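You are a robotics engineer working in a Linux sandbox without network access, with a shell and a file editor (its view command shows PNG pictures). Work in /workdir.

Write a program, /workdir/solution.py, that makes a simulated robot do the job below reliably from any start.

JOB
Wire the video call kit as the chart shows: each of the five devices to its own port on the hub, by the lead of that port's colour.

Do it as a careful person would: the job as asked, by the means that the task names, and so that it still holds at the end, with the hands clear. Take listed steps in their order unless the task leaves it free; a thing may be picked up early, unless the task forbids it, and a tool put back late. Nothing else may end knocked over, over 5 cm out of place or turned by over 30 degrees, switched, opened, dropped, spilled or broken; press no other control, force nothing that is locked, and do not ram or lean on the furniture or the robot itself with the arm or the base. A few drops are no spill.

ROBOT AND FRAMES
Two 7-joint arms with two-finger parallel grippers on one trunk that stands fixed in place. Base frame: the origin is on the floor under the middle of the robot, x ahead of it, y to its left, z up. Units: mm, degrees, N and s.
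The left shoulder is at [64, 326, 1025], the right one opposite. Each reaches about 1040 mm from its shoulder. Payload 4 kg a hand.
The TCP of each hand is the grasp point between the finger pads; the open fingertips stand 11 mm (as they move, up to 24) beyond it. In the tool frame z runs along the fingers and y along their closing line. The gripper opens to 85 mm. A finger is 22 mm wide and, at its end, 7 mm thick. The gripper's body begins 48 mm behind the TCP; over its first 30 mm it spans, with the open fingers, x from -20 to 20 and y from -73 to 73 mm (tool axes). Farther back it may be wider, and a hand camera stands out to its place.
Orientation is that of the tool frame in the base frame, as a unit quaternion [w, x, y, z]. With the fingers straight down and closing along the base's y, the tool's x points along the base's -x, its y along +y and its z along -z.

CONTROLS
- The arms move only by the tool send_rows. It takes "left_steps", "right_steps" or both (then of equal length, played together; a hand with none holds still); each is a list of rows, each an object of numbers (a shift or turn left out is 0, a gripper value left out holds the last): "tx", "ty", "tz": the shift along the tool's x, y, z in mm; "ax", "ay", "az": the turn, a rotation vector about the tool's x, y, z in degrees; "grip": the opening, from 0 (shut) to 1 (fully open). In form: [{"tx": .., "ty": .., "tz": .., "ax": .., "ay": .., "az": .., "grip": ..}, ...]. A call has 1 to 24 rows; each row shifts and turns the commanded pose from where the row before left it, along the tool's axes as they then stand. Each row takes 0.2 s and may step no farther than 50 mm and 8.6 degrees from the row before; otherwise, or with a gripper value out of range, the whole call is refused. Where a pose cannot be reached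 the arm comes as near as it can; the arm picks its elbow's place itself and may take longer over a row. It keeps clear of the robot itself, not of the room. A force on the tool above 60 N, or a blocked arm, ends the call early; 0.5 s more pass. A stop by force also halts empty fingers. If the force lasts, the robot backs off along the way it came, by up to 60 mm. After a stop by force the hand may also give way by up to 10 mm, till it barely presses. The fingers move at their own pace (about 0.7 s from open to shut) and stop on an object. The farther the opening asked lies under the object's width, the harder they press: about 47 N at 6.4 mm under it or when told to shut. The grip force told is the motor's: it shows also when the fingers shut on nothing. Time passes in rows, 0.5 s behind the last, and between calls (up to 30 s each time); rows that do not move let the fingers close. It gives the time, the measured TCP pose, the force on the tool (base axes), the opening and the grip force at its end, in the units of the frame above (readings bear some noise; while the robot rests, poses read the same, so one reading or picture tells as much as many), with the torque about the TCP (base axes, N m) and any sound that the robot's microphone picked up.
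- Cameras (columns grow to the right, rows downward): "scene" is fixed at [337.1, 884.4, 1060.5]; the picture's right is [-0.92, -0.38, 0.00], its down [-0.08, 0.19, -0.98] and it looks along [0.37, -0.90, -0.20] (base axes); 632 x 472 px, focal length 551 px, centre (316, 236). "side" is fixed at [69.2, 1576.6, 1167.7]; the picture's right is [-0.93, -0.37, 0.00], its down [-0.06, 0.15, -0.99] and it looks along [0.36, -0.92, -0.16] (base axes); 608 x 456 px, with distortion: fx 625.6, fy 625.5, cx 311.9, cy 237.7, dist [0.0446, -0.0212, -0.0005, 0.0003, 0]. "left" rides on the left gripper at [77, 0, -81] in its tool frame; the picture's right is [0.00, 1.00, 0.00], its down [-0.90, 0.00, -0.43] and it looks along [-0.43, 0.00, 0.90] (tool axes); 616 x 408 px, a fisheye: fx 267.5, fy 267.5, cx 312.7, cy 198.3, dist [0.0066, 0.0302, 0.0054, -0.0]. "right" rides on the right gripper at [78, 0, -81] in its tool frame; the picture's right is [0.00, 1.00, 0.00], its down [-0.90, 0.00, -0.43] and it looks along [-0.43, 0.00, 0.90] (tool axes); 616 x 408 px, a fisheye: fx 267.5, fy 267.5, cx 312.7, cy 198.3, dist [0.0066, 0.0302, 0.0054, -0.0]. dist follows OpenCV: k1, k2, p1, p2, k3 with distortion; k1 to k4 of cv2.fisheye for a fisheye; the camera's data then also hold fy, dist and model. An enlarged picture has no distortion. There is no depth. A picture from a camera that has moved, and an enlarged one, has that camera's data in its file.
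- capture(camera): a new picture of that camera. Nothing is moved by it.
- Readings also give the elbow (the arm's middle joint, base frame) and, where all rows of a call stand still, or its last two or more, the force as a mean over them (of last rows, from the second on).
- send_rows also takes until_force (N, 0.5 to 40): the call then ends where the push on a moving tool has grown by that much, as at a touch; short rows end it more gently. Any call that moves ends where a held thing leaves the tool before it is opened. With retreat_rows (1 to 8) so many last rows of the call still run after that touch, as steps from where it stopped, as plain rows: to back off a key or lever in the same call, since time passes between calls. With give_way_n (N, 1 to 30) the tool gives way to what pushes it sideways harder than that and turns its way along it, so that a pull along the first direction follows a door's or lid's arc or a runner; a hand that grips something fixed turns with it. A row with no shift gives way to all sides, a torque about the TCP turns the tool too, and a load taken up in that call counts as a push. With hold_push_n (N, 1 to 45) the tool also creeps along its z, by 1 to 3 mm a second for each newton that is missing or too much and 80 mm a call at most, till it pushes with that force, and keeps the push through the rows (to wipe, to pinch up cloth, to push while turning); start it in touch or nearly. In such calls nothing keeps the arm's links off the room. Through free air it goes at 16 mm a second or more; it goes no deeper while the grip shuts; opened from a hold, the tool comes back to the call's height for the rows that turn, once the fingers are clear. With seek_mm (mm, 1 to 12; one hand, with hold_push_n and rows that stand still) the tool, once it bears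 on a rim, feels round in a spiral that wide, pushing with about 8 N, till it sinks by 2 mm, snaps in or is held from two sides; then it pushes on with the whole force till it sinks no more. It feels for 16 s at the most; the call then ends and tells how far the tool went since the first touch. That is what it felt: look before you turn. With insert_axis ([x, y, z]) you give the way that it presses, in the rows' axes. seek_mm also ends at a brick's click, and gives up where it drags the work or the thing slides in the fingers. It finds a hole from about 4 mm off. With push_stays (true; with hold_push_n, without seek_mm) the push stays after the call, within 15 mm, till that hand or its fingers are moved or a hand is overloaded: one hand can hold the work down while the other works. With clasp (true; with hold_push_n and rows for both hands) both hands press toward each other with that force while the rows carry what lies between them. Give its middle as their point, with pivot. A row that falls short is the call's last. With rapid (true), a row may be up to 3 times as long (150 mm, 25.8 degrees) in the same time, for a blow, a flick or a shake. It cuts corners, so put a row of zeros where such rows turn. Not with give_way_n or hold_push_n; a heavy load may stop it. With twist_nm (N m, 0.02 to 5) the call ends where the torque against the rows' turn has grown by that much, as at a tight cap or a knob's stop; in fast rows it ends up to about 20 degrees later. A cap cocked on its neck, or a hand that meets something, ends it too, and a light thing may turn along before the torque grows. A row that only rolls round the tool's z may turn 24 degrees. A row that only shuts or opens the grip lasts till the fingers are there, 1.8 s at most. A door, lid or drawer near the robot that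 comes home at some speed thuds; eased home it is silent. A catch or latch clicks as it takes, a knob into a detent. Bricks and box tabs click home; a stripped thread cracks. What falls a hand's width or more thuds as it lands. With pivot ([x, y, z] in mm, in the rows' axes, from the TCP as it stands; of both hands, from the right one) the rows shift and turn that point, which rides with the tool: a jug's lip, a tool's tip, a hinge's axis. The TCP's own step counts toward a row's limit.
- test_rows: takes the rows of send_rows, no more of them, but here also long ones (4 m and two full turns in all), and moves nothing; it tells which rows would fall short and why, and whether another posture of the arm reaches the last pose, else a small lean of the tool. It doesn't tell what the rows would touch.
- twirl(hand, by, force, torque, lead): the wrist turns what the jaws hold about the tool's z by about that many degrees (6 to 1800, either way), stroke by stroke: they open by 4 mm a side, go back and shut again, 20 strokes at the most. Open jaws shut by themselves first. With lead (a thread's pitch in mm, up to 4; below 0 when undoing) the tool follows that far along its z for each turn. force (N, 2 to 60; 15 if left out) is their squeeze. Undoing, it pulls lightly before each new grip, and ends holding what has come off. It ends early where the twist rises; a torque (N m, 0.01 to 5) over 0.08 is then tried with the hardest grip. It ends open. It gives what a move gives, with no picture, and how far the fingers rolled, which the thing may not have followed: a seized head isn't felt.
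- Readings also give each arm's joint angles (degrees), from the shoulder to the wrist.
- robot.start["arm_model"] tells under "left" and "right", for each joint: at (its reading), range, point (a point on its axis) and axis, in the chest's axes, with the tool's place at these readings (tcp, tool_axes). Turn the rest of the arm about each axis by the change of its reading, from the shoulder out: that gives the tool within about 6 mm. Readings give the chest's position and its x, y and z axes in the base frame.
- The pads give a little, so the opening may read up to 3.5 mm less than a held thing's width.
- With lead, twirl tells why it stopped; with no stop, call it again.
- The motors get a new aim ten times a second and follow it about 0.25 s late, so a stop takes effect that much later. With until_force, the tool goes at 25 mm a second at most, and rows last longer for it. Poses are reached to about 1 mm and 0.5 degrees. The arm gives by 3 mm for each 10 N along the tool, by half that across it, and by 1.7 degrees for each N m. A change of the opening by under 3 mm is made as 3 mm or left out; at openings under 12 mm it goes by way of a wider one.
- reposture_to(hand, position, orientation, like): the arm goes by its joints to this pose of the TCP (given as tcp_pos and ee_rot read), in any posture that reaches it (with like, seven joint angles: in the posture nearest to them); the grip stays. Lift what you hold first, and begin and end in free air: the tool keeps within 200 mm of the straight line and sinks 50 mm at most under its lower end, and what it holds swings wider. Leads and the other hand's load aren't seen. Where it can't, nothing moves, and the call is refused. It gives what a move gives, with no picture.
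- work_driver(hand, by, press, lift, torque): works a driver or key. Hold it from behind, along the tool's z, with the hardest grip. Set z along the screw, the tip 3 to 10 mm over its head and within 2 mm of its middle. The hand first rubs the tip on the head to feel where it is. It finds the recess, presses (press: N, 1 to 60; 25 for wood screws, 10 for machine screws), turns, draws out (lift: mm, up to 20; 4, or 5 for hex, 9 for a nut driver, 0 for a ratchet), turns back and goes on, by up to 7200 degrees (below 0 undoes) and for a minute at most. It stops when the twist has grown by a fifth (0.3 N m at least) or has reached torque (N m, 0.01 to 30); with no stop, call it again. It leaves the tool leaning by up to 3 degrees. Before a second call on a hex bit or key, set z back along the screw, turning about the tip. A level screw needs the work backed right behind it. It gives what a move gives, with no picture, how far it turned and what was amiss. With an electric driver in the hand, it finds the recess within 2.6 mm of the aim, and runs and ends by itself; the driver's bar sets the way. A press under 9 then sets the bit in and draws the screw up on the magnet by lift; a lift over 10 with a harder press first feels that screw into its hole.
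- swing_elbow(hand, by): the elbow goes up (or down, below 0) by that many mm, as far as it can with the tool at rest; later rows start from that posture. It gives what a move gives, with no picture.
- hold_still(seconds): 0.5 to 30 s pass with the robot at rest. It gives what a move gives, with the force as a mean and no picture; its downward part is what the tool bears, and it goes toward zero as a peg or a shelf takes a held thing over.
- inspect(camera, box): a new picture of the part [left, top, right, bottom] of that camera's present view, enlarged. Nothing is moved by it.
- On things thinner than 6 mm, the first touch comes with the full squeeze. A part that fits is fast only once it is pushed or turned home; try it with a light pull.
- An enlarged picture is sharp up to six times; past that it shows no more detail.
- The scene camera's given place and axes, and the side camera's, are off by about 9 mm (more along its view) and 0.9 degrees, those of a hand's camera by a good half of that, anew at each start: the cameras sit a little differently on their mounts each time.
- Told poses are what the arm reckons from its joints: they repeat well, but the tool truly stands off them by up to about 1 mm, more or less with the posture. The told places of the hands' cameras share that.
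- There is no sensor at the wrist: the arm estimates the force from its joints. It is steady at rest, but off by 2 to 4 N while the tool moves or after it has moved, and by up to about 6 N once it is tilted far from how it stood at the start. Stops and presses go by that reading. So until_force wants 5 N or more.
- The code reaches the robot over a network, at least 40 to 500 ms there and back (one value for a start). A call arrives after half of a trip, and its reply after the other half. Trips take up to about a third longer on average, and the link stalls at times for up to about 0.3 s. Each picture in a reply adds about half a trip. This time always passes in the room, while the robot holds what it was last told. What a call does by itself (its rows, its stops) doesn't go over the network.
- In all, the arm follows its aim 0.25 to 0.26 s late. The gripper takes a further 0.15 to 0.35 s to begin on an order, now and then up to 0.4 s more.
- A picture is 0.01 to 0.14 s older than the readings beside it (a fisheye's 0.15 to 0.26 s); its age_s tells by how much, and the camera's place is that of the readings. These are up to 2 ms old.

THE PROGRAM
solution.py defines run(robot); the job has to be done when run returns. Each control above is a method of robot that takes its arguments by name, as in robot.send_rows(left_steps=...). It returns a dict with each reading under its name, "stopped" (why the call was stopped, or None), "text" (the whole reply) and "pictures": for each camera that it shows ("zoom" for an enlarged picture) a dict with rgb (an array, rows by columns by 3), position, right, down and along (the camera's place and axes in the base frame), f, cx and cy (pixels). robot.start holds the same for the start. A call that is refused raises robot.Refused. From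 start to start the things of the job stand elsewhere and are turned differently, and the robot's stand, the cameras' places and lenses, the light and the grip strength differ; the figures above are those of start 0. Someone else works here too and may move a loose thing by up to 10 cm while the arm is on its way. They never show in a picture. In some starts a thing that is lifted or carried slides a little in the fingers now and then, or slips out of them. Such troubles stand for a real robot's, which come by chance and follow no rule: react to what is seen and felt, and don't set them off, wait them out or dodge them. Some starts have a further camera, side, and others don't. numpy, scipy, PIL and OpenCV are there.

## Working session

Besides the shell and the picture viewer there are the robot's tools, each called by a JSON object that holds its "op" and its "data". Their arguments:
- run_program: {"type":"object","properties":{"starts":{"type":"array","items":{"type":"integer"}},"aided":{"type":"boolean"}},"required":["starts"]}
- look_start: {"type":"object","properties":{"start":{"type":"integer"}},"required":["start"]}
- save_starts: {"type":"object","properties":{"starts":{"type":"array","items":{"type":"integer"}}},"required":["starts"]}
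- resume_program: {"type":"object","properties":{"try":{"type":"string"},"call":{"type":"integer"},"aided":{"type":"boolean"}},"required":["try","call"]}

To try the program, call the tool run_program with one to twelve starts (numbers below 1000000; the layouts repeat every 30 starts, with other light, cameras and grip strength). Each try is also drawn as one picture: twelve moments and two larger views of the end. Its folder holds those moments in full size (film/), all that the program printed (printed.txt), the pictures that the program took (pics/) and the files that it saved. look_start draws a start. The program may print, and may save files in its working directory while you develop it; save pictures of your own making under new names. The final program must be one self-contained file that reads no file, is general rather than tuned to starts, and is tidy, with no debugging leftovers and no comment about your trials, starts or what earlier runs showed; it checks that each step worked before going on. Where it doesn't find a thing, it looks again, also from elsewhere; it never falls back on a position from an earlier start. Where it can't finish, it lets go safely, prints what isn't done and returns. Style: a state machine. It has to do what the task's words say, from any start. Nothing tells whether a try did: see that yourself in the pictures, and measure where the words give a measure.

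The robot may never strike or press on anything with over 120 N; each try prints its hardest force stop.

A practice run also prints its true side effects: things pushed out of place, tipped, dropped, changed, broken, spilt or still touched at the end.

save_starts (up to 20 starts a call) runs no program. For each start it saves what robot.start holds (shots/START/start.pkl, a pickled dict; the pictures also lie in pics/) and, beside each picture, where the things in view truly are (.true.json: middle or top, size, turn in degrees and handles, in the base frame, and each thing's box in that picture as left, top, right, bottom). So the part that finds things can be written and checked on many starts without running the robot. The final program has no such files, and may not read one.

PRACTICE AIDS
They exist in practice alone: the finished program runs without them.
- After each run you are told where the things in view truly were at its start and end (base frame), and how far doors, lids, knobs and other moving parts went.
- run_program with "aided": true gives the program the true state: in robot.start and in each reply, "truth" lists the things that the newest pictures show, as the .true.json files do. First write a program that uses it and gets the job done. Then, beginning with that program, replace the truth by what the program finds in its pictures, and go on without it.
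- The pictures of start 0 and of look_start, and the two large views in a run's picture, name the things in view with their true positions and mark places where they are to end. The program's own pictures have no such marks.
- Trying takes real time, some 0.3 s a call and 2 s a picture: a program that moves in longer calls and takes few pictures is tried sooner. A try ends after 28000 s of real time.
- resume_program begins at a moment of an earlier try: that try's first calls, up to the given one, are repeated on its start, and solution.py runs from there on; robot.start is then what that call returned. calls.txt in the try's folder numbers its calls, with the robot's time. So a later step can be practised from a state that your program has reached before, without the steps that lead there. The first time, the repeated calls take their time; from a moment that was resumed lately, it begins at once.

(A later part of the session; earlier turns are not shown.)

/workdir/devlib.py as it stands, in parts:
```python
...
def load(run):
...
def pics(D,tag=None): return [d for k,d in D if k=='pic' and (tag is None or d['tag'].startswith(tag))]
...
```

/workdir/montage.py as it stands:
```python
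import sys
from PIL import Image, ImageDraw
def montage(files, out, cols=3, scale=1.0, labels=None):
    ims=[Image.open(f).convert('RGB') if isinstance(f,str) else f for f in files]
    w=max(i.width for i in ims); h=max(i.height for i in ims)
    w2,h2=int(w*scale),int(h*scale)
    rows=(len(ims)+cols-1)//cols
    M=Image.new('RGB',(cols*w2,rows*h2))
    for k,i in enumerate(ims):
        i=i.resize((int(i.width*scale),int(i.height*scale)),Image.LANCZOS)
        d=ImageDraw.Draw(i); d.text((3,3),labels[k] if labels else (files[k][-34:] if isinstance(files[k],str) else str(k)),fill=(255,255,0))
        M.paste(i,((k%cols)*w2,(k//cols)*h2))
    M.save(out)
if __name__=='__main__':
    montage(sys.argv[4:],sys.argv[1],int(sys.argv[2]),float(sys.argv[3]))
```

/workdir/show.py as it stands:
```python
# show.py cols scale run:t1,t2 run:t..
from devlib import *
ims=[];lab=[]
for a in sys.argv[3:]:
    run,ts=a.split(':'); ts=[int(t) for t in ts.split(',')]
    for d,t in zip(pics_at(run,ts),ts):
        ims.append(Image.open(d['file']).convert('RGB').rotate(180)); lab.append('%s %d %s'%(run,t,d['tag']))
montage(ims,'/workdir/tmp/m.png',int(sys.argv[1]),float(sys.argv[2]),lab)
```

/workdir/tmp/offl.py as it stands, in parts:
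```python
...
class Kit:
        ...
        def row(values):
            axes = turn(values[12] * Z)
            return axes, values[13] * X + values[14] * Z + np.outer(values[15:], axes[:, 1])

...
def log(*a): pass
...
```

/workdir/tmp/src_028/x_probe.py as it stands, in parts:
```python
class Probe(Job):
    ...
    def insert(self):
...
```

View /workdir/tmp/m.png

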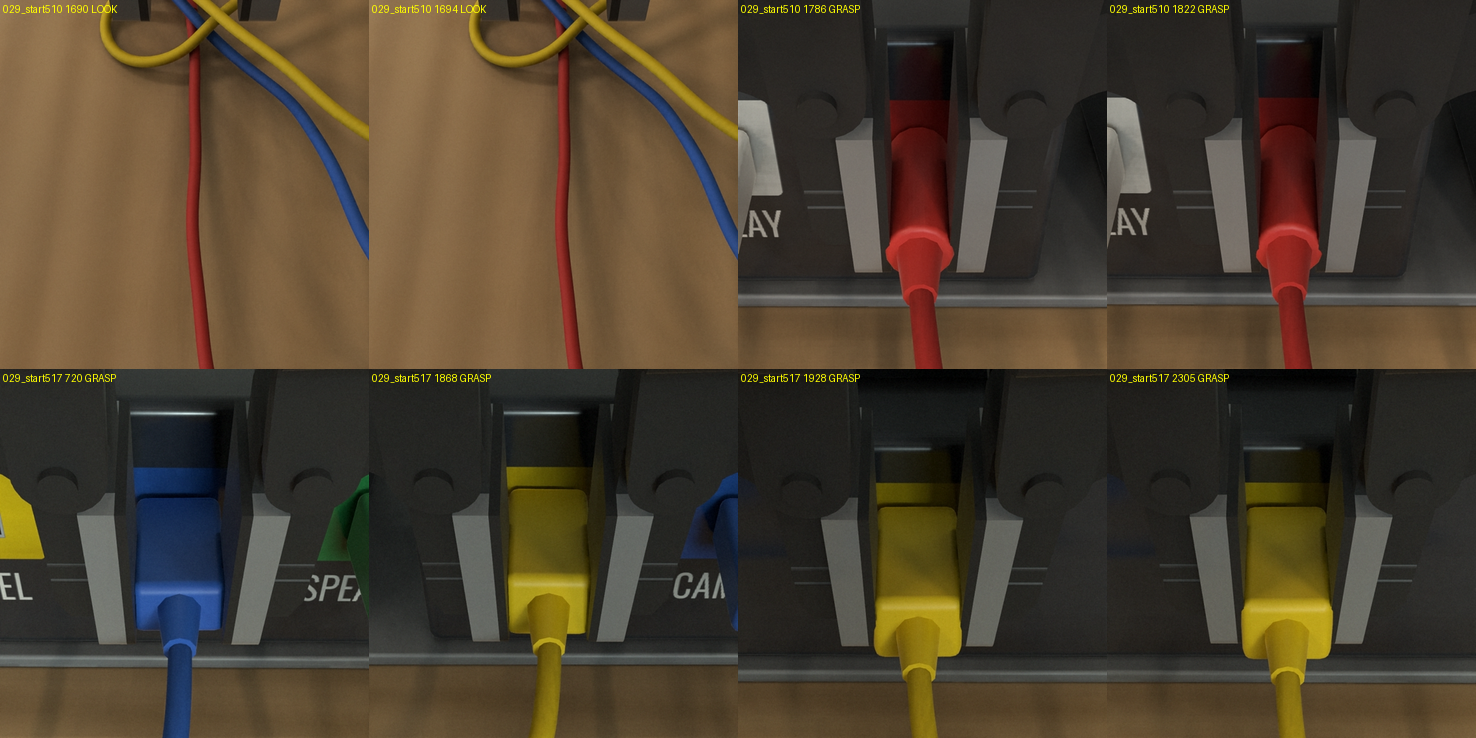

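```bash
cd /workdir && awk '$1>=456 && $1<=706' runs/029_start517/log.txt | grep -v "pic\|plan\|held\|wide\|plug " | sed 's/{.until_force.: /{/; s/err \[[^]]*\] [0-9.]* //; s/ t [0-9.]* / /; s/stopped in row/stop/' | cut -c1-170 | head -70; echo; awk '$1>=1619 && $1<=1852' runs/029_start517/log.txt | grep -v "pic\|plan\|held\|wide" | sed 's/{.until_force.: /{/; s/err \[[^]]*\] [0-9.]* //; s/ t [0-9.]* / /; s/stopped in row/stop/' | cut -c1-170 | head -70
```

```text
  456 == LOOK
  459   . rows 5  l [ 531.1 -143.9  918.1] F [-1.3  0.6  2.1] w 27.6 J [ 48  75 -41   1  47 112  20]  
  459 SHORT ['left hand out of reach, approached as far as the arm can: row 2 (row 2: joint 4 at its end (1 is at the shoulder); short by 16.0 mm and 0.0 degrees)']
  460   . rows 4  l [ 535.9 -150.5 1039.2] F [-1.1  0.4  1.5] w 27.6 J [ 48  64 -43   2  50 112  20]  
  468   . jump l [ 510.3  457.1 1017.1] F [-1.6 -0.6  2.2] w 27.6 J [ -52   35  -75   94 -128  -79  -91]  
  469   . rows 3  l [510.  455.9 917. ] F [-1.2 -0.4  2.3] w 27.6 J [ -48   42  -68  105 -118  -68 -102]  
  471   . rows 3  l [605.5 400.5 869.7] F [-1.3 -0.2  1.5] w 27.6 J [ -31   53  -60   89 -114  -72 -105]  
  472 close flat [618.7 439.9 741.8] yaw 59.7 pitch -1.1 roll -1.2 [[1.0, 1.0], [0.89, 0.43]]
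  472 grip 29 [-1.9  0.  21.8] tilt 15 lean -0 cost 7.0
  472 == GRASP
  473   . rows 2  l [605.6 417.  831.6] F [0.  0.7 2.1] w 27.6 J [ -34   56  -59   91 -112  -67 -105]  
  474   . rows 4  l [611.3 428.  785.1] F [-0.7  0.8  1.1] w 27.6 J [ -33   60  -56   91 -107  -63 -107]  
  478   . rows 12 {6} l [614.1 432.7 766.9] F [-0.9  0.   3. ] w 27.6 J [ -33   62  -54   91 -106  -62 -108] stop 11 (left hand): the force on the tool changed by as much
  478 touch True short 2.5
  480   . rows 1  l [613.9 432.7 767.1] F [-0.7  0.   2. ] w 27.6 J [ -33   62  -54   91 -106  -62 -108]  
  484   . rows 1  l [614.  432.7 767.4] F [-0.4  0.1  2.9] w 17.2 J [ -33   62  -54   91 -106  -62 -108]  
  484 width 17.2
  485 == CARRY
  499   . rows 7 {16} l [602.7 412.5 850.8] F [-1.2  0.2  0.4] w 17.2 J [ -33   54  -59   90 -114  -68 -104]  
  516   . rows 10 {16} l [597.2 417.7 978.6] F [-2.  -0.5  0.9] w 16.8 J [ -43   38  -69  100 -111  -63  -96]  
  531   . rows 10 {16} l [ 591.7  422.9 1106.6] F [-1.3 -1.1  0.7] w 16.8 J [ -64   27  -87  103 -111  -55  -81]  
  546   . rows 10 {16} l [ 586.3  428.4 1234.3] F [-2.2 -0.7  2.2] w 16.8 J [ -86   30 -113  101 -109  -51  -63]  
  562   . rows 10 {16} l [ 581.   433.4 1361.4] F [-1.3 -0.7  1.4] w 16.8 J [ -90   40 -128   92 -107  -52  -40]  
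  569   . rows 6 {16} l [ 581.1  512.2 1361.1] F [-2.3  0.1  2.3] w 16.8 J [ -90   48 -128   87 -109  -54  -28]  
  575   . rows 6 {16} l [ 581.1  590.2 1361. ] F [-0.8 -0.3  0.2] w 16.8 J [ -89   53 -127   80 -110  -58  -16]  
  581   . rows 5 {16} l [ 580.9  587.  1301.9] F [-1.2  0.3  1. ] w 16.8 J [ -92   58 -125   92 -104  -51  -22]  
  588   . rows 6 {16} l [ 587.4  532.8 1247.6] F [-0.9  0.6  1. ] w 16.8 J [ -93   55 -119  104  -95  -42  -39]  
  596   . rows 6 {16} l [ 594.7  477.7 1193.5] F [-1.6 -0.4  0.6] w 16.8 J [ -90   52 -113  116  -77  -38  -63]  
  609   . rows 11 {16} l [ 604.3  386.6 1079.8] F [ 0.5 -1.1  1.1] w 16.8 J [ -71   44 -100  116  -87  -47  -68]  
  622   . rows 11 {16} l [615.6 294.6 965.9] F [-1.9 -0.3  0.8] w 16.8 J [-43  48 -83 108 -96 -58 -70]  
  635   . rows 11 {16} l [625.8 203.6 852.1] F [-1.4  1.6  1.5] w 16.8 J [ -21   62  -73   90 -105  -67  -65]  
  640   . rows 4 {16} l [640.5 203.1 802.5] F [-0.3  0.1  2.6] w 16.8 J [ -20   67  -69   90 -101  -64  -67]  
  640 == AIM
  641   . rows 1  l [640.6 203.5 802.9] F [-0.4  0.1  2.5] w 16.8 J [ -20   66  -69   90 -101  -64  -67]  
  647   . rows 3  l [660.9 214.8 800.4] F [ 0.1 -0.7  0.9] w 16.8 J [ -20   68  -69   86 -102  -64  -62]  
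  652   . rows 24 {7} l [671.  214.  800.3] F [0.1 0.5 1.4] w 16.8 J [ -20   69  -70   83 -102  -65  -60] stop 11 (left hand): the force on the tool changed by as much as
  654   . rows 3  l [663.4 215.  801. ] F [-0.6  0.7  0.4] w 16.8 J [ -20   68  -70   85 -102  -65  -61]  
  654 gauge blue short -2.9 hole [0.0, 2.99, -2.28] tip [ 2.9 -0.1 -1.8] turn [ 0.2 -2.3 -0. ] score 1.00
  654 == ENTER
  656   . rows 2  l [667.1 207.2 803.5] F [-1.5  1.1  2.3] w 16.8 J [ -19   69  -70   81 -104  -67  -58]  
  657   . rows 1  l [668.5 207.7 805. ] F [-2.1  0.4  1.4] w 16.8 J [ -19   69  -70   81 -104  -67  -58]  
  659   . rows 1  l [666.8 207.  804.5] F [-1.1  1.1 -0.1] w 16.8 J [ -19   69  -70   81 -104  -67  -58]  
  662   . rows 14 {8} l [674.2 206.4 804.8] F [-1.6  0.   1.5] w 16.8 J [ -18   69  -70   79 -105  -68  -57] stop 8 (left hand): the force on the tool changed by as much 
  662 ENTER blue 0 depth 2.6 off [-0.4 -0.2] [-1.6  0.   1.5]
  662 == PRESS
  665   . rows 6  l [675.2 206.3 804.8] F [-9.6  2.3  5.3] w 16.8 J [ -18   69  -70   78 -105  -68  -56]  
  665 PRESS blue 0 depth 3.5 off [-0.5 -0.3] askew [ 0.1 -0.5 -0.3] [-9.6  2.3  5.3] 
  669   . rows 6  l [679.8 206.6 804.2] F [-10.    0.9   4.8] w 16.8 J [ -18   69  -69   78 -105  -67  -56]  ['heard: snap']
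  669 PRESS blue 1 depth 8.4 off [-0.4 -0.6] askew [-0.1  0.1  0.2] [-10.    0.9   4.8] snap
  669 == RELEASE
  670   . rows 2  l [679.7 206.5 804.1] F [ 1.9 -0.4  2. ] w 16.8 J [ -18   69  -69   78 -105  -67  -57]  
  671   . rows 1  l [677.3 206.7 803.3] F [0.  1.9 0.8] w 25.6 J [ -18   69  -69   78 -106  -67  -56]  
  672   . rows 5  l [664.2 207.8 861.8] F [-0.1 -0.2  0.5] w 25.6 J [ -19   64  -73   79 -110  -71  -55]  
  673 SEAT blue ([-3.51, 3.03, 0.06], 'score 0.94')
  673 == SURVEY
  675   . rows 6  l [ 600.7  209.  1039.7] F [-0.8  1.4  2.2] w 25.6 J [ -23   48  -83   75 -123  -86  -51]  
  677   . jump l [ 660.2  558.5 1021.3] F [ 0.2 -0.1 -0.3] w 25.6 J [ -37   54  -55   41 -138  -93    4]  
  681   . jump l [ 589.5  280.7 1020.5] F [ 0.  -0.6  0.5] w 25.6 J [ -26   42  -65   73 -140  -83  -34]  
  685   . jump l [ 659.6    4.5 1020.3] F [-1.6  0.4  1.3] w 25.6 J [  23   61  -53   18 -130 -103  -37]  
  694   . jump l [ 449.7  480.  1039.8] F [-0.2 -1.7  2.1] w 25.6 J [-85  33 -92 101  37  67 166]  
  696   . jump r [ 590.7 -270.9 1025.5] F [0.9 0.3 2.3] w 24.8 J [ -25   42  -65   72 -140  -84  -35]  
  698 UNWIRED green 159.69295390025889 None
  698 UNWIRED blue 203.82432752786863 [682.7 206.5 779.7]
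  704 == CHOOSE
  706 == LOOK

 1619 == LOOK
 1623   . jump r [ 449.4 -480.3 1040.5] F [1.  1.4 1.5] w 24.8 J [ -85   33  -92  101 -143  -67  -14]  
 1633   . jump l [ 514.7  110.7 1023.8] F [0.  0.3 1.1] w 24.8 J [  10   46  -57   63 -134 -103 -135]  
 1634   . rows 3  l [513.5 110.4 923.7] F [-0.2 -0.6  2.1] w 24.8 J [   8   51  -55   74 -132  -91 -142]  
 1635   . rows 4  l [621.6  88.9 870.5] F [-0.9 -1.2  0.5] w 24.8 J [  15   65  -50   48 -125  -96 -128]  
 1636 close flat [616.6 134.4 742.7] yaw 78.7 pitch 2.5 roll 3.7 [[1.0, 1.0], [0.53, 0.44]]
 1637 grip 33 [-1.9 -0.  21.3] tilt 15 lean 0 cost 0.1
 1637 == GRASP
 1637   . rows 2  l [610.7 108.7 832.3] F [-0.8 -0.6  1.5] w 32.8 J [   9   63  -50   64 -123  -83 -137]  
 1638   . rows 4  l [613.5 121.5 784.5] F [-1.  -0.6  1.7] w 32.8 J [   8   66  -49   67 -121  -78 -138]  
 1640   . rows 12 {6} l [614.7 127.3 762.8] F [-2.7 -0.2  3.9] w 32.8 J [   7   67  -48   68 -120  -76 -139] stop 12 (left hand): the force on the tool changed by as much
 1640 touch True short -1.7
 1641   . rows 1  l [614.8 126.9 764. ] F [-0.6 -1.5  1.8] w 32.8 J [   7   67  -48   68 -120  -76 -139]  
 1642   . rows 1  l [614.8 126.9 764.2] F [-0.7 -1.5  2.2] w 21.2 J [   7   67  -48   68 -120  -76 -139]  
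 1642 width 21.2
 1643 == CARRY
 1652   . rows 7 {16} l [610.4 103.9 852. ] F [-1.2 -0.2  0.6] w 21.2 J [  10   61  -50   62 -125  -84 -135]  
 1665   . rows 9 {16} l [607.8 107.8 974.6] F [-0.5 -1.9  1.2] w 21.2 J [  12   48  -51   68 -120  -88 -126]  
 1677   . rows 9 {16} l [ 604.6  112.8 1098.3] F [-1.4 -1.3  0.9] w 21.2 J [  12   37  -53   70 -114  -90 -114]  
 1687   . rows 9 {16} l [ 602.1  117.6 1221.2] F [-2.3 -1.1  0.1] w 21.2 J [  10   27  -57   71 -109  -88  -96]  
 1697   . rows 9 {16} l [ 599.6  122.  1344.2] F [-1.9 -0.7  0.7] w 21.2 J [   2   18  -62   68 -108  -80  -76]  
 1699   . swing -23 [-8, 26, -89, 70, -92, -93, -79] l [ 600.6  122.5 1343.6] F [-1.9 -1.1  0.3] w 21.2 J [ -4  26 -82  68 -95 -90 -79]  
 1709   . rows 9 {16} l [ 596.7  125.7 1467. ] F [-0.4 -0.5  0.3] w 21.2 J [-15  21 -92  60 -96 -80 -54]  
 1719   . rows 10 {16} l [ 598.   260.3 1466.7] F [-0.9 -1.6  1.5] w 20.8 J [ -50   27 -120   69  -98  -76  -46]  
 1730   . rows 10 {16} l [ 598.1  394.3 1467.1] F [-3.3 -0.8  1.4] w 20.8 J [ -65   38 -132   69  -98  -76  -34]  
 1735   . rows 5 {16} l [ 598.4  394.3 1406.8] F [-2.6 -0.7  1.8] w 20.8 J [ -69   43 -133   83  -94  -72  -42]  
 1742   . rows 6 {16} l [ 595.9  338.9 1351.5] F [-0.3 -0.7  1.9] w 20.8 J [ -68   41 -129   95  -90  -69  -57]  
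 1750   . rows 6 {16} l [ 593.6  283.4 1296.9] F [-1.2 -1.1  0.4] w 20.8 J [ -63   38 -123  105  -84  -67  -72]  
 1763   . rows 11 {16} l [ 589.4  193.  1185. ] F [-1.8  0.4  0.3] w 20.8 J [ -51   44 -114  109  -90  -60  -56]  
 1774   . rows 11 {16} l [ 585.4  101.6 1073.9] F [-0.9  0.   0.9] w 20.8 J [ -33   52 -102  104  -96  -60  -35]  
 1786   . rows 11 {16} l [581.6  10.8 963.6] F [-2.1  0.7  1. ] w 21.2 J [ -14   64  -93   90 -103  -66   -8]  
 1799   . rows 11 {16} l [577.4 -79.5 851.7] F [-0.3  0.8  0.2] w 21.2 J [   6   76  -86   64 -108  -78   21]  
 1805   . rows 5 {16} l [577.1 -79.9 786.6] F [-1.3  0.3  1.8] w 21.2 J [   6   82  -84   67 -104  -73   19]  
 1805 == LET_GO
 1812   . rows 11 {6} l [576.8 -79.9 764.3] F [-2.   0.6  1.6] w 20.8 J [   6   83  -82   68 -103  -71   19] stop 11 (left hand): the force on the tool changed by as much
 1813   . rows 1  l [577.3 -79.9 765.2] F [-0.8 -0.9  0.4] w 20.8 J [   6   83  -82   68 -103  -71   19]  
 1816   . rows 1  l [577.3 -80.  765.3] F [-0.8 -0.9  0.6] w 30.8 J [   6   83  -82   68 -103  -71   19]  
 1818   . rows 5  l [575.4 -63.5 823.2] F [-1.7 -0.3 -0.5] w 30.8 J [   4   78  -84   69 -107  -74   20]  
 1818 == SURVEY
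 1820   . rows 7  l [ 573.5  -40.2 1040.3] F [-0.8 -0.5  1.2] w 30.8 J [   7   62  -93   50 -117  -96   28]  
 1822   . jump l [ 660.1  556.9 1021.1] F [-0.1  0.   1.4] w 30.8 J [ -36   54  -54   40 -139  -94    5]  
 1826   . jump l [ 589.7  281.2 1020.5] F [-0.4 -1.6  1.2] w 30.8 J [ -26   42  -65   73 -140  -82  -34]  
 1830   . jump l [ 660.     4.5 1020.6] F [-0.1 -0.3 -0.9] w 30.8 J [  24   62  -52   17 -130 -104  -36]  
 1840   . jump l [ 450.3  480.3 1040.3] F [-0.7 -2.3  1.3] w 30.8 J [-85  34 -93 101  38  67 166]  
 1842   . jump r [ 590.8 -271.3 1026.4] F [-1.5 -0.5  0.5] w 24.8 J [ -24   42  -65   71 -140  -84  -35]  
 1844 UNWIRED green 159.69295390025889 None
 1844 UNWIRED blue 203.82432752786863 None
 1844 UNWIRED yellow 247.84486671582798 [682.5 250.9 779.8]
 1844 UNWIRED yellow 367.1631492957125 [682.3 369.9 779.9]
 1844 UNWIRED blue 499.652347970833 [683.4 501.5 780.1]
 1850 plug red round [576.  506.3 750.1] yaw 36 pitch -0 score 1.00
 1850 plug red round [485.  261.5 750.6] yaw -68 pitch 3 score 0.57
 1850 plug white flat [579.7 -76.4 744.6] yaw -57 pitch 1 score 0.70
 1850 plug white flat [561.7 349.9 751.3] yaw 65 pitch -11 score 0.70
 1850 == CHOOSE
 1852 == LOOK
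```

```bash
cd /workdir && cat > st9.py <<'EOF'
import glob,re,sys,numpy as np
for f in sorted(glob.glob('runs/02[6789]*/log.txt')):
    J=None; out={}
    for l in open(f):
        l=l.replace('np.float64','')
        m=re.search(r' ([lr]) \[.* J \[([^]]*)\]',l)
        if m: arm=m[1]; J=[int(x) for x in m[2].split()]
        m=re.search(r'gauge \w+ short (\S+) hole \[0.0, (\S+), (\S+)\]',l) or re.search(r'gauge \w+ short (\S+) hole \[\S+, (\S+), (\S+)\]',l)
        if m: out.setdefault((arm,(J[5]<0)!=(arm=='r')),[]).append([float(x) for x in m.groups()])
    s=''
    for arm in 'lr':
        if (arm,True) in out: s+=' %s own %s n%d other %s n%d |'%(arm,np.mean(out.get((arm,False),[[9,9,9]]),0).round(1),len(out.get((arm,False),[])),np.mean(out[arm,True],0).round(1),len(out[arm,True]))
    if s: print(f[5:17],s)
EOF
./py st9.py; grep -h "gauge\| kit \| pad " runs/029_start517/log.txt | cut -c1-200; grep -c UNWIRED runs/02[6789]*/log.txt | grep -v ":0"
```

```text
026_start420  l own [-0.3  0.2  0. ] n7 other [-0.   0.1 -0.2] n2 |
026_start421  l own [0.8 0.4 0.1] n7 other [1.3 0.2 0.3] n1 |
026_start422  l own [-0.1 -0.2  0.1] n4 other [ 0.7 -0.4 -0.1] n1 |
026_start423  l own [ 1.   0.3 -0.7] n4 other [ 1.5 -0.5  0.4] n2 |
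026_start425  l own [ 0.7  0.5 -0.6] n5 other [ 0.   0.6 -1. ] n2 |
026_start427  l own [ 1.  -0.1 -0.2] n5 other [-0.8 -0.  -0.2] n2 |
026_start429  l own [-0.1  0.2 -0.3] n4 other [ 0.5 -0.8  0.4] n1 |
026_start432  l own [-0.5  0.5 -0.1] n4 other [ 1.2  0.3 -0. ] n3 |
026_start443  l own [ 0.2  0.1 -0.4] n4 other [ 0.8 -0.   0. ] n3 |
027_start451  l own [ 0.3 -0.2 -0.4] n6 other [1.1 0.3 0. ] n1 |
027_start452  l own [ 1.2  0.2 -0.2] n5 other [-0.7  0.5 -0.6] n1 |
027_start454  l own [ 2.2 -0.1  0. ] n5 other [ 0.5 -0.4 -0.3] n2 |
027_start462  l own [ 0.7 -0.1 -0.2] n5 other [ 0.1  0.  -0.4] n3 |
028_start455  l own [ 0.   0.1 -0.2] n4 other [ 0.1  0.1 -0.1] n2 |
028_start456  l own [-0.2  0.3 -0.2] n4 other [1.1 0.  0.4] n2 |
028_start457  l own [-0.2  0.1  0.1] n6 other [0.5 0.1 0.1] n1 |
028_start459  l own [-0.4 -0.1 -0.1] n4 other [ 0.8 -0.1 -0.5] n2 |
028_start461  l own [ 0.1  0.3 -0.2] n5 other [-1.1  0.1 -0.1] n3 |
028_start473  l own [ 0.7  0.2 -0.1] n5 other [-0.6  0.3 -0.3] n3 |
028_start481  l own [-0.1  0.6 -0.2] n6 other [-0.8 -0.1 -0.2] n1 |
028_start482  l own [ 0.2  0.3 -0.3] n5 other [ 0.3  0.1 -0.2] n1 |
028_start484  l own [ 1.1  0.2 -0.2] n7 other [ 1.2 -0.4  0.1] n1 |
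028_start492  l own [-0.1  0.4 -0.3] n5 other [ 0.9 -0.4  0.6] n3 |
029_start511  l own [ 0.2 -0.  -0.4] n6 other [ 0.3 -0.1 -0.3] n1 |
029_start512  l own [0.2 0.2 0.1] n4 other [ 1.   0.  -0.1] n1 |
029_start513  l own [-0.   0.2 -0.1] n4 other [1.5 0.2 0.2] n2 |
029_start514  l own [ 0.9  0.2 -0.1] n5 other [-0.7  0.3 -0.3] n2 |
029_start515  l own [0.9 0.3 0.1] n5 other [ 1.1 -0.4  0.4] n1 |
029_start517  l own [-0.5 -0.3 -1. ] n11 other [-2.9  3.  -2.3] n1 |
029_start518  l own [-1.   0.4  0.2] n6 other [-3.6  0.5  0.1] n1 |
029_start522  l own [ 0.1 -0.1 -0.2] n7 other [ 0.2 -0.2 -0.3] n2 |
029_start533  l own [ 1. -0. -0.] n6 other [-0.3  0.5 -0.3] n2 |
   41 kit 14 [0.88, 3.37, -1.74, -0.36, -0.12, 0.01, -0.67, -3.32, 1.43, 0.36, -0.05, -0.16, -0.47, 702.79, 779.96] rms 0.26 [('w', np.float64(-289.3)), ('r', np.float64(-162.3)), ('g', np.float64(-44
   93 kit 56 [2.25, 5.71, -1.55, 0.2, 0.06, -0.18, 1.88, -3.0, 3.54, 0.24, 0.2, -0.31, -0.18, 703.28, 780.11] rms 0.46 [('w', np.float64(-284.6)), ('r', np.float64(-157.8)), ('g', np.float64(-40.1)), 
   93 pad r 0.23 3.90
   93 pad r 2.32 3.72
   93 pad l -0.70 -2.15
   93 pad l -0.49 -2.41
   94 kit 56 [2.0, 4.21, -1.2, 0.04, 0.1, -0.27, 0.52, -0.12, 3.19, 0.6, 0.32, -0.36, -0.05, 703.76, 780.15] rms 0.55 [('w', np.float64(-285.7)), ('r', np.float64(-158.5)), ('g', np.float64(-40.5)), (
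  234 gauge green short 1.7 hole [0.0, -0.1, -1.69] tip [-1.7  0.   1.3] turn [ 0.1 -0.   0. ] score 1.00
  368 gauge green short 1.4 hole [0.0, -0.29, 1.39] tip [-1.4  0.   0.4] turn [ 0.1  0.6 -0.1] score 1.00
  654 gauge blue short -2.9 hole [0.0, 2.99, -2.28] tip [ 2.9 -0.1 -1.8] turn [ 0.2 -2.3 -0. ] score 1.00
  827 gauge green short -1.6 hole [0.0, 0.27, -1.35] tip [ 1.6  0.  -1. ] turn [ 0.1 -0.5  0.1] score 1.00
  937 gauge blue short -0.2 hole [0.0, -0.23, -1.37] tip [ 0.2  0.  -1. ] turn [ 0.   1.5 -0. ] score 1.00
 1153 gauge blue short 1.9 hole [0.0, -1.17, 0.13] tip [-1.9  0.1  1.9] turn [ 0.1 -0.2  0.2] score 1.00
 1360 gauge yellow short 1.8 hole None tip [-1.8  0.1  0.4] turn [-0.6  3.4 -0.1] score 1.00
 1565 gauge yellow short 0.4 hole [0.0, -0.67, -0.04] tip [-0.4  0.1  0.2] turn [0.1 0.3 0.1] score 1.00
 2014 gauge green short -1.1 hole [0.0, 0.04, -1.33] tip [ 1.1  0.  -0.9] turn [-0.  -0.1  0. ] score 1.00
 2118 gauge blue short -1.6 hole [0.0, -0.79, -0.57] tip [ 1.6 -0.  -0.7] turn [ 0.1 -1.6  0. ] score 1.00
 2229 gauge yellow short -1.7 hole [0.0, -0.36, -1.31] tip [ 1.7 -0.  -1.1] turn [-0.1 -0.6  0. ] score 1.00
 2398 gauge blue short -2.2 hole [0.0, -0.36, -1.26] tip [ 2.2 -0.1 -1.6] turn [ 0.  -1.3  0. ] score 1.00
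 2519 gauge yellow short -1.7 hole [0.0, 0.21, -1.18] tip [ 1.7 -0.  -1.2] turn [-0.1 -0.4  0. ] score 1.00
 2792 gauge white short -0.1 hole [0.0, 0.0, 1.54] tip [ 0.1  0.1 -0.6] turn [0.3 0.9 0.1] score 0.99
 2953 gauge red short 0.2 hole [0.0, -0.06, -1.34] tip [-0.2  0.   0.5] turn [ 0.  -1.   0.2] score 1.00
 3121 gauge red short 1.7 hole [0.0, -0.24, 1.63] tip [-1.7  0.   0.2] turn [ 0.   2.7 -0. ] score 1.00
 3382 gauge white short -0.6 hole None tip [ 0.6 -0.   0. ] turn [ 0.4 -1.1  0. ] score 0.90
runs/029_start517/log.txt:7
```

```bash
cd /workdir && cat > st10.py <<'EOF'
import glob,re,sys,numpy as np
for f in sorted(glob.glob('runs/%s*/log.txt'%sys.argv[1])):
    K=[];P=[]
    for l in open(f):
        w=l.split()
        if len(w)>2 and w[1]=='kit': K.append((int(w[2]),eval(re.search(r'\[[^]]*\]',l)[0]),float(re.search(r'rms (\S+)',l)[1])))
        if len(w)>2 and w[1]=='pad': P.append((float(w[3]),float(w[4])))
        if len(w)>2 and w[2]=='SURVEY': break
    if len(K)<3: continue
    a,b=K[-2],K[-1]
    print(f[5:17],b[0],'rms %.2f %.2f'%(a[2],b[2]),'x %.1f %.1f z %.1f %.1f'%(a[1][13],b[1][13],a[1][14],b[1][14]),'pads',' '.join('%4.1f/%4.1f'%p for p in P))
EOF
./py st10.py '02[789]'; ./py show.py 4 0.6 029_start517:60,66,87,92 >/dev/null; grep "pic" runs/029_start517/log.txt | head -24 | tr '\n' ' '
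```

```text
027_start451 56 rms 0.22 0.28 x 704.8 705.0 z 781.9 782.6 pads  0.6/ 1.8  0.8/ 2.7 -0.4/ 1.4  1.0/ 1.1
027_start452 56 rms 0.42 0.59 x 704.7 704.6 z 781.8 782.5 pads  0.2/ 3.8  0.3/ 1.0  0.6/ 0.9 -0.5/ 0.5
027_start454 54 rms 0.31 0.34 x 706.0 705.0 z 782.9 783.2 pads -0.3/-1.2 -1.2/-0.9 -0.8/-0.1  0.2/ 0.7
027_start462 53 rms 0.22 0.24 x 704.8 704.8 z 782.8 782.9 pads  0.7/ 0.1 -0.9/-0.0  0.2/ 0.5 -0.0/ 0.1
028_start455 56 rms 0.27 0.32 x 705.4 705.0 z 781.7 782.1 pads  0.4/ 0.8 -0.6/ 1.4  0.2/-0.1 -0.5/-0.5
028_start456 57 rms 0.26 0.30 x 704.9 704.0 z 782.3 781.6 pads -1.0/-1.4 -0.7/-1.5 -1.3/-2.9 -0.9/-2.5
028_start457 54 rms 0.22 0.23 x 705.1 704.9 z 781.9 781.9 pads  0.5/ 0.5 -0.6/ 0.1 -0.0/-0.6 -0.7/-0.8
028_start458 64 rms 0.26 0.33 x 704.8 704.8 z 781.6 782.4 pads  0.6/ 3.0  0.8/ 2.9 -0.7/-0.0  0.1/-0.4
028_start459 60 rms 0.20 0.26 x 704.6 704.5 z 781.9 782.4 pads  0.5/ 1.0 -0.7/ 1.3 -0.0/ 0.3  0.2/ 0.5
028_start461 55 rms 0.20 0.29 x 705.3 705.0 z 782.2 782.2 pads -1.0/ 0.9  0.8/ 1.0 -0.1/-1.4 -1.0/-1.6
028_start471 56 rms 0.19 0.23 x 705.3 704.9 z 782.0 782.2 pads -0.7/-0.3 -0.5/-0.3  0.2/ 0.4 -0.7/-0.1
028_start473 55 rms 0.24 0.26 x 705.2 704.7 z 782.1 782.4 pads  0.1/-0.2 -1.0/-0.1  0.0/ 0.2 -0.6/-0.3
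028_start481 54 rms 0.26 0.27 x 705.1 705.0 z 782.2 782.1 pads -1.1/-0.4  0.6/-0.4 -0.8/-0.4  0.1/-0.7
028_start482 55 rms 0.39 0.56 x 704.4 704.4 z 782.4 782.3 pads  0.2/ 3.1  0.3/ 0.6 -0.2/-0.8 -0.7/-1.4
028_start484 54 rms 0.19 0.39 x 705.7 704.9 z 781.9 782.9 pads  0.1/ 0.1 -1.2/ 2.1  0.7/ 1.2 -0.9/ 0.5
028_start492 56 rms 0.26 0.50 x 705.4 704.8 z 782.3 782.6 pads -1.0/ 0.1  0.6/ 2.8  0.1/-0.1 -0.7/-0.2
029_start510 57 rms 0.27 0.36 x 705.5 705.1 z 782.0 782.5 pads -2.1/-1.9  0.2/-1.8  1.0/ 1.7 -0.4/ 1.9
029_start511 56 rms 0.19 0.21 x 705.0 704.6 z 782.4 782.1 pads -0.1/-0.3 -0.7/-0.6 -0.4/-1.4 -0.6/-1.3
029_start512 55 rms 0.20 0.21 x 704.5 704.8 z 782.1 782.4 pads  0.4/ 1.2  0.6/ 1.4  0.6/ 0.5 -0.2/ 0.4
029_start513 54 rms 0.21 0.30 x 704.8 704.7 z 782.4 783.0 pads -0.4/ 0.7  0.8/ 1.1 -0.2/ 1.6 -0.1/-0.0
029_start514 57 rms 0.26 0.47 x 705.1 704.2 z 782.8 782.4 pads -2.0/-2.4 -0.5/-0.1 -0.6/-1.5 -0.5/-1.6
029_start515 56 rms 0.26 0.32 x 704.9 704.6 z 782.1 781.9 pads -2.2/-0.7  0.9/-0.6 -0.2/-0.5 -0.5/-0.7
029_start517 56 rms 0.46 0.55 x 703.3 703.8 z 780.1 780.1 pads  0.2/ 3.9  2.3/ 3.7 -0.7/-2.1 -0.5/-2.4
029_start518 62 rms 0.28 0.42 x 705.1 705.0 z 782.1 781.6 pads -0.4/ 1.1  0.6/-0.8  0.8/-1.2 -1.5/-1.4
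029_start519 63 rms 0.21 0.29 x 704.6 704.6 z 782.6 782.4 pads -0.0/ 1.3  1.1/ 1.5 -0.4/-1.9 -0.9/-1.8
029_start522 54 rms 0.24 0.27 x 705.6 705.3 z 782.8 782.7 pads -0.3/-0.1 -0.6/-0.0 -0.5/-0.9 -0.1/-0.8
029_start531 55 rms 0.19 0.23 x 704.9 704.8 z 782.0 781.9 pads -0.6/ 0.2  0.5/ 0.6  0.1/-0.6 -0.6/-0.9
029_start533 56 rms 0.18 0.24 x 705.3 704.7 z 781.8 782.4 pads -0.9/ 0.1 -0.0/ 0.6 -0.0/ 0.9 -0.4/ 0.3
   14   pic 0 FIND_KIT l    23   pic 1 FIND_KIT l    26   pic 2 FIND_KIT l    33   pic 3 FIND_KIT r    37   pic 4 FIND_KIT r    40   pic 5 FIND_KIT r    45   pic 6 CALIBRATE r    49   pic 7 CALIBRATE r    52   pic 8 CALIBRATE r    55   pic 9 CALIBRATE r    60   pic 10 CALIBRATE r    68   pic 11 CALIBRATE l    73   pic 12 CALIBRATE l    76   pic 13 CALIBRATE l    81   pic 14 CALIBRATE l    84   pic 15 CALIBRATE l    87   pic 16 CALIBRATE l    92   pic 17 CALIBRATE l   106   pic 18 SURVEY l   107   pic 19 SURVEY l   119   pic 20 SURVEY l   120   pic 21 SURVEY l   123   pic 22 SURVEY l   124   pic 23 SURVEY l 
```

```bash
cd /workdir && cat > tmp/pad2.py <<'EOF'
import sys; sys.path.insert(0,'/workdir')
from devlib import *
ims=[];lab=[]
for run in sys.argv[1:]:
    P=[d for d in pics(load(run),'CALIBRATE') if d['opening']>80 and abs(d['pose'][1][2,2])>0.995]
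    d=[p for p in P if p['hand']=='right'][-1]
    ims.append(Image.open(d['file']).convert('RGB').rotate(180)); lab.append(run)
montage(ims,'/workdir/tmp/m.png',3,0.8,lab)
EOF
./py tmp/pad2.py 027_start452 028_start482 028_start484 028_start492 029_start514 029_start517
```

```text
(no output)
```

View /workdir/tmp/m.png

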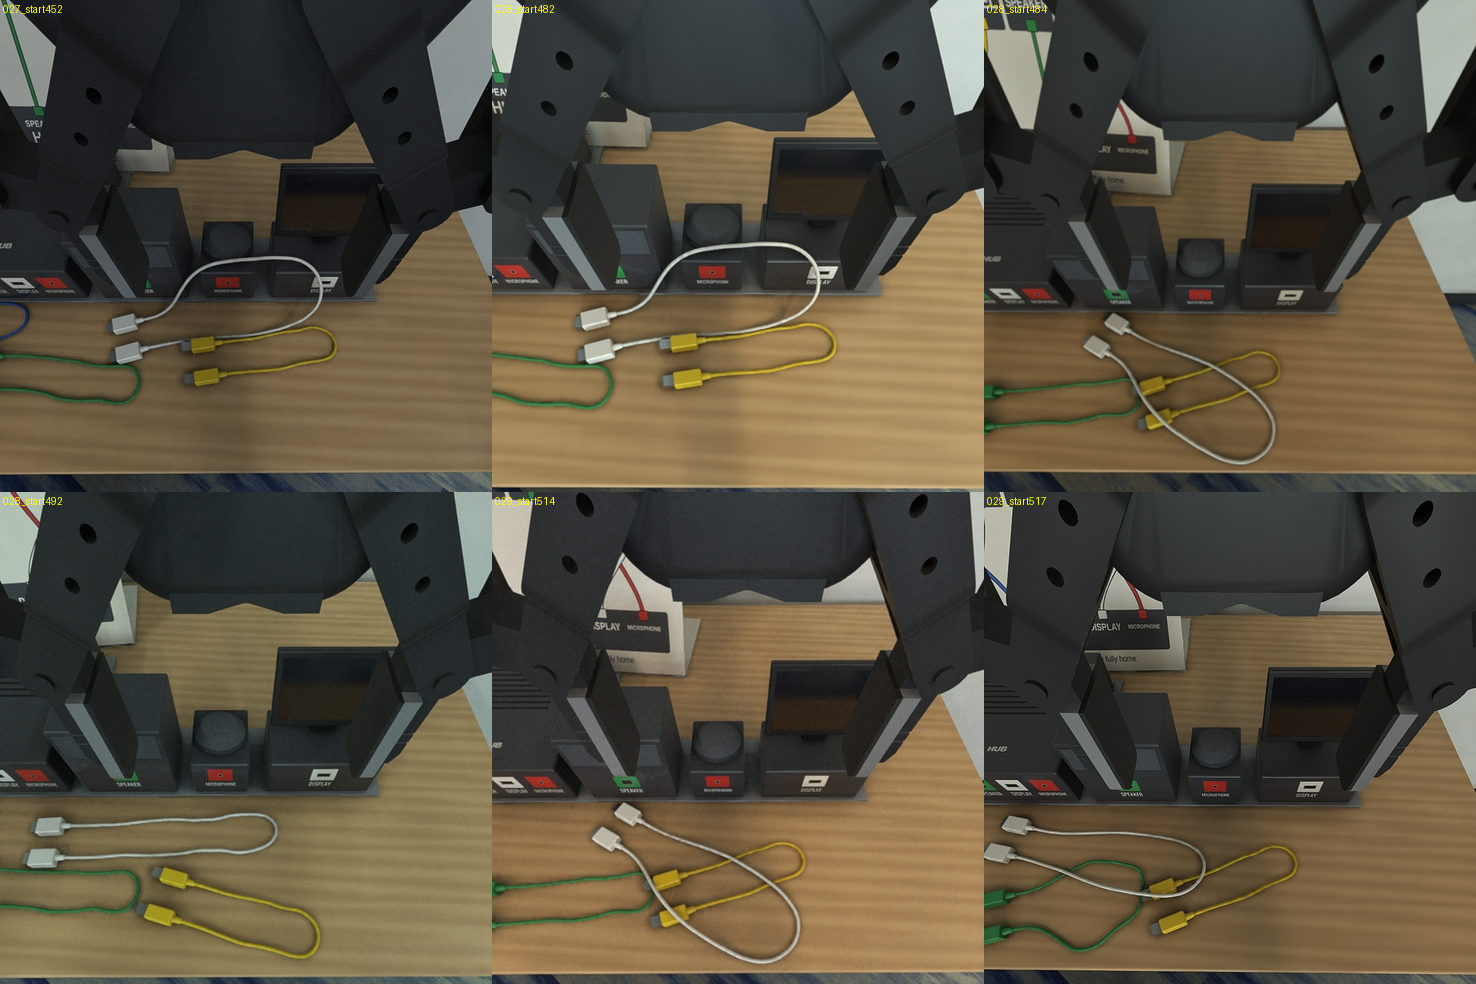

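```bash
cd /workdir && cat > lw <<'EOF'
#!/bin/bash
# lw run t0 t1
awk -v a=$2 -v b=$3 '$1>=a && $1<=b' /workdir/runs/$1/log.txt | grep -v " pic \|plan\| wide\|^ *[0-9]* plug " | sed 's/{.until_force.: /{/; s/err \[[^]]*\] [0-9.]* //; s/ t [0-9.]* / /; s/stopped in row.*/stop/; s/np.float64//g; s/ hand out of reach, approached as far as the arm can//; s/(1 is at the shoulder)//; s/  */ /g' | cut -c1-190
EOF
chmod +x lw; ./lw 029_start518 600 765 | head -60; echo; ./lw 029_start518 1208 1352 | grep -B8 -A3 SHORT; echo; ./lw 029_start513 463 593 | grep -B6 -A2 SHORT
```

```text
 600 . rows 1 r [ 562.5 -202.5 766.9] F [ 3. 0.4 -1.8] w 16.0 J [ -30 69 -60 86 -142 -54 74] 
 600 width 16.0
 601 held yellow [1.6, 0.1, 0.0, 0.1, -0.0, 0.0] tip [1.6 0.1 0.1] score 1.00 w 16.0
 601 == CARRY
 609 . rows 7 {16} r [ 572.1 -238.6 847.3] F [ 1.4 1.1 -2.7] w 16.0 J [ -34 64 -66 81 -147 -65 77] 
 619 . rows 9 {16} r [ 581.9 -226.5 959.3] F [ 3.1 0.1 -2.4] w 16.0 J [ -51 49 -74 103 -152 -33 51] 
 627 . rows 9 {16} r [ 592.1 -214.8 1072.6] F [ 1.2 0. -2.8] w 16.0 J [ -57 22 -71 120 -157 1 14] 
 628 . swing -47 [-63, 35, -92, 121, 95, 20, 126] r [ 592. -214.3 1072.6] F [ 1.5 -0.2 -3.3] w 16.0 J [ -57 22 -71 120 -157 1 14] 
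 632 . rows 9 {16} r [ 596.5 -208.6 1131.9] F [ 0.4 -1.4 -3.3] w 16.0 J [ -5 2 -18 122 -176 9 4] 
 632 SHORT ['right: row 5 (row 5: joint 5 at its end ; short by 4.0 mm and 1.0 degrees)']
 632 STOPPED None
 632 == SET_DOWN
 633 lay [array([595., 290.]), array([560., 90.]), -60, 0]
 637 . rows 3 {14} r [ 570.5 -215.6 1144.1] F [ 0.6 -1.6 -3.5] w 16.0 J [ -4 -3 -15 124 -159 6 -14] 
 643 . swing -63 [-67, 32, -111, 125, 104, 43, 95] r [ 570.5 -215.8 1143.8] F [ 0.6 -1.2 -1.3] w 16.0 J [ -89 -27 -71 124 -103 41 -80] 
 649 . rows 4 {14} r [ 597.2 -195.2 1186. ] F [-0.3 0.1 -2.8] w 16.0 J [ -83 -36 -73 117 -103 23 -106] 
 658 . rows 9 {14} r [ 597.1 -74.1 1185.9] F [-1.8 -1.3 -2.6] w 16.0 J [ -84 -59 -66 106 -86 37 -145] 
 667 . rows 9 {14} r [ 597.4 47.9 1186.5] F [ 0. -0.9 -2.8] w 16.0 J [ -86 -71 -62 89 -75 47 -174] 
 670 . rows 9 {14} r [ 597.6 64.2 1186.4] F [-1.2 -1.7 -3.1] w 16.0 J [ -94 -83 -45 86 -89 65 -176] 
 670 SHORT ['right: row 2 (row 2: joint 7 at its end ; short by 10.0 mm and 0.0 degrees)']
 670 == LET_GO
 679 . rows 24 {6} r [ 597. 64.5 1115.2] F [-0.3 -1.2 -1.8] w 16.0 J [ -92 -90 -49 94 -94 61 -175] 
 689 . rows 24 {6} r [ 596.8 64.7 1043.5] F [-1.4 -0.9 -1.7] w 16.0 J [ -90 -98 -53 98 -98 57 -176] 
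 698 . rows 24 {6} r [596.6 64.9 972.6] F [-0.3 -0.7 -1.1] w 16.0 J [ -85 -98 -67 101 -99 44 -176] 
 706 . rows 24 {6} r [596.5 64.6 928. ] F [-0.6 -1.7 -1.8] w 16.0 J [ -83 -99 -75 102 -101 36 -176] 
 713 . rows 24 {6} r [596.4 64.9 920.5] F [ 0.1 -0.8 -2.4] w 16.0 J [ -83 -99 -76 102 -101 35 -176] 
 718 . rows 24 {6} r [596.2 64.9 912.1] F [-0.7 -2. -3.5] w 16.0 J [ -83 -99 -78 102 -101 34 -176] 
 724 . rows 5 {6} r [595.3 65. 896.6] F [-0.7 -1.6 -2.9] w 16.0 J [ -84 -80 -104 102 -116 5 -146] 
 726 . rows 1 r [596.2 64.4 897.7] F [-0.6 -1.9 -2.7] w 16.0 J [ -84 -80 -104 102 -116 6 -146] 
 728 . rows 1 r [596.2 64.4 897.7] F [-0.6 -1.9 -2.5] w 26.4 J [ -84 -80 -104 102 -116 6 -146] ['heard: thud']
 728 . rows 6 r [582.4 64.7 903. ] F [ 0.1 -2. -1.9] w 26.4 J [ -82 -78 -104 103 -116 4 -146] 
 728 SHORT ["right: row 2 (row 2: the arm would meet the robot's body; short by 6.0 mm and 0.0 degrees)"]
 728 == SURVEY
 729 . rows 6 r [581.9 65.6 903.1] F [ 0.1 -2.4 -2.3] w 26.4 J [ -82 -78 -105 103 -115 4 -146] 
 729 SHORT ["right: row 1 (row 1: the arm would meet the robot's body; short by 29.0 mm and 0.0 degrees)"]
 731 . rows 4 r [586.4 68.4 937. ] F [-1.3 -0.8 -2. ] w 26.4 J [ -82 -75 -105 103 -156 2 -103] 
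 731 SHORT ["right: row 2 (row 2: the arm would meet the robot's body; short by 34.0 mm and 3.0 degrees)"]
 731 . rows 4 r [586. 68.6 938. ] F [-1. -1.3 -2.5] w 26.4 J [ -82 -74 -105 103 -156 2 -103] 
 731 SHORT ["right: row 1 (row 1: the arm would meet the robot's body; short by 25.0 mm and 2.0 degrees)"]
 732 . rows 4 r [586.7 68.3 943.2] F [-1. -0.3 -2.7] w 26.4 J [ -82 -74 -104 103 -156 2 -103] 
 732 SHORT ["right: row 1 (row 1: the arm would meet the robot's body; short by 20.0 mm and 2.0 degrees)"]
 741 . jump r [ 587.7 -366.6 1022.5] F [-0.1 0.5 0.4] w 26.4 J [-36 42 -65 73 39 82 155] 
 745 . jump r [ 658.1 -89.4 1023.1] F [ 0.2 -0.4 -0.6] w 26.4 J [ 8 54 -53 39 44 95 141] 
 753 . jump r [ 450.1 -480.2 1039.5] F [ 0.8 -0.4 -1.1] w 26.4 J [ -85 32 -91 101 -144 -66 -13] 
 755 . jump l [ 595.1 177.7 1019.7] F [-1.1 1.2 1.1] w 25.6 J [-12 44 -62 67 41 85 137] 
 758 . jump l [ 665.8 455.2 1019.3] F [-2.2 1.1 -1.6] w 25.6 J [-34 54 -69 50 51 94 168] 
 764 == CHOOSE
 765 == LOOK

 1318 . rows 5 {16} l [607.1 219.9 786. ] F [-2.3 1.9 1.8] w 14.0 J [-28 63 -49 127 160 47 134] 
 1318 == LET_GO
 1322 . rows 14 {6} l [607.5 219.4 766.8] F [-3.4 1.4 0.8] w 14.0 J [-28 66 -48 127 162 50 135] stop
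 1323 . rows 1 l [607.5 219.6 767.7] F [-2.9 1.3 -0.4] w 14.0 J [-28 66 -48 127 162 50 135] 
 1326 . rows 1 l [607.8 219.5 768.3] F [-2. 0.9 2. ] w 23.7 J [-28 66 -48 127 162 50 135] 
 1328 . rows 6 l [565. 235.1 807.8] F [-2.5 1.8 0.3] w 23.7 J [-32 59 -50 136 161 50 132] 
 1328 == SURVEY
 1329 . rows 8 l [509.2 255.2 861.2] F [-4.3 2.1 0.1] w 23.7 J [-42 52 -62 145 154 50 136] 
 1329 SHORT ['left: row 3 (row 3: joint 4 at its end ; short by 10.0 mm and 0.0 degrees)']
 1330 . rows 8 l [ 537.1 251.1 1037. ] F [-3.4 1.3 -0.1] w 23.7 J [-60 40 -85 145 156 49 134] 
 1333 . jump l [ 665.9 455.3 1020.2] F [-2. 0.5 -2.8] w 23.7 J [-34 55 -70 49 52 95 168] 
 1337 . jump l [ 595.7 177.8 1020. ] F [-2.2 2.2 -0.4] w 23.7 J [-11 44 -62 67 42 86 137] 

 539 . rows 14 {6} r [550. 11.1 771.7] F [0.7 1.3 0.7] w 14.4 J [ 41 78 -40 51 -105 -100 -73] stop
 541 . rows 1 r [550. 11.2 772.7] F [ 1. 0.9 -0.2] w 14.4 J [ 41 77 -40 51 -105 -100 -73] 
 544 . rows 1 r [550.1 11.3 772.9] F [ 1.2 0.9 -0.3] w 24.3 J [ 41 77 -40 51 -105 -100 -73] 
 548 . rows 6 r [529. 49.9 813.4] F [ 0.7 1.3 -1. ] w 24.3 J [ 46 76 -40 44 -106 -105 -69] 
 548 == SURVEY
 551 . rows 8 r [497.7 105.9 973.5] F [ 1.5 0. -1.1] w 24.3 J [ 66 73 41 11 -174 -118 -37] 
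 551 SHORT ['right: row 7 (row 7: joint 5, 6 at its end ; short by 33.0 mm and 0.0 degrees)']
 552 . rows 4 r [ 499.1 107.7 1040.7] F [ 0.3 0.5 -0.7] w 24.3 J [ 65 68 32 9 -164 -118 -38] 
 556 . jump r [ 595.8 -262.5 1028.8] F [ 0.2 0.6 -1. ] w 24.3 J [ -23 42 -64 70 -140 -84 -35] 
```

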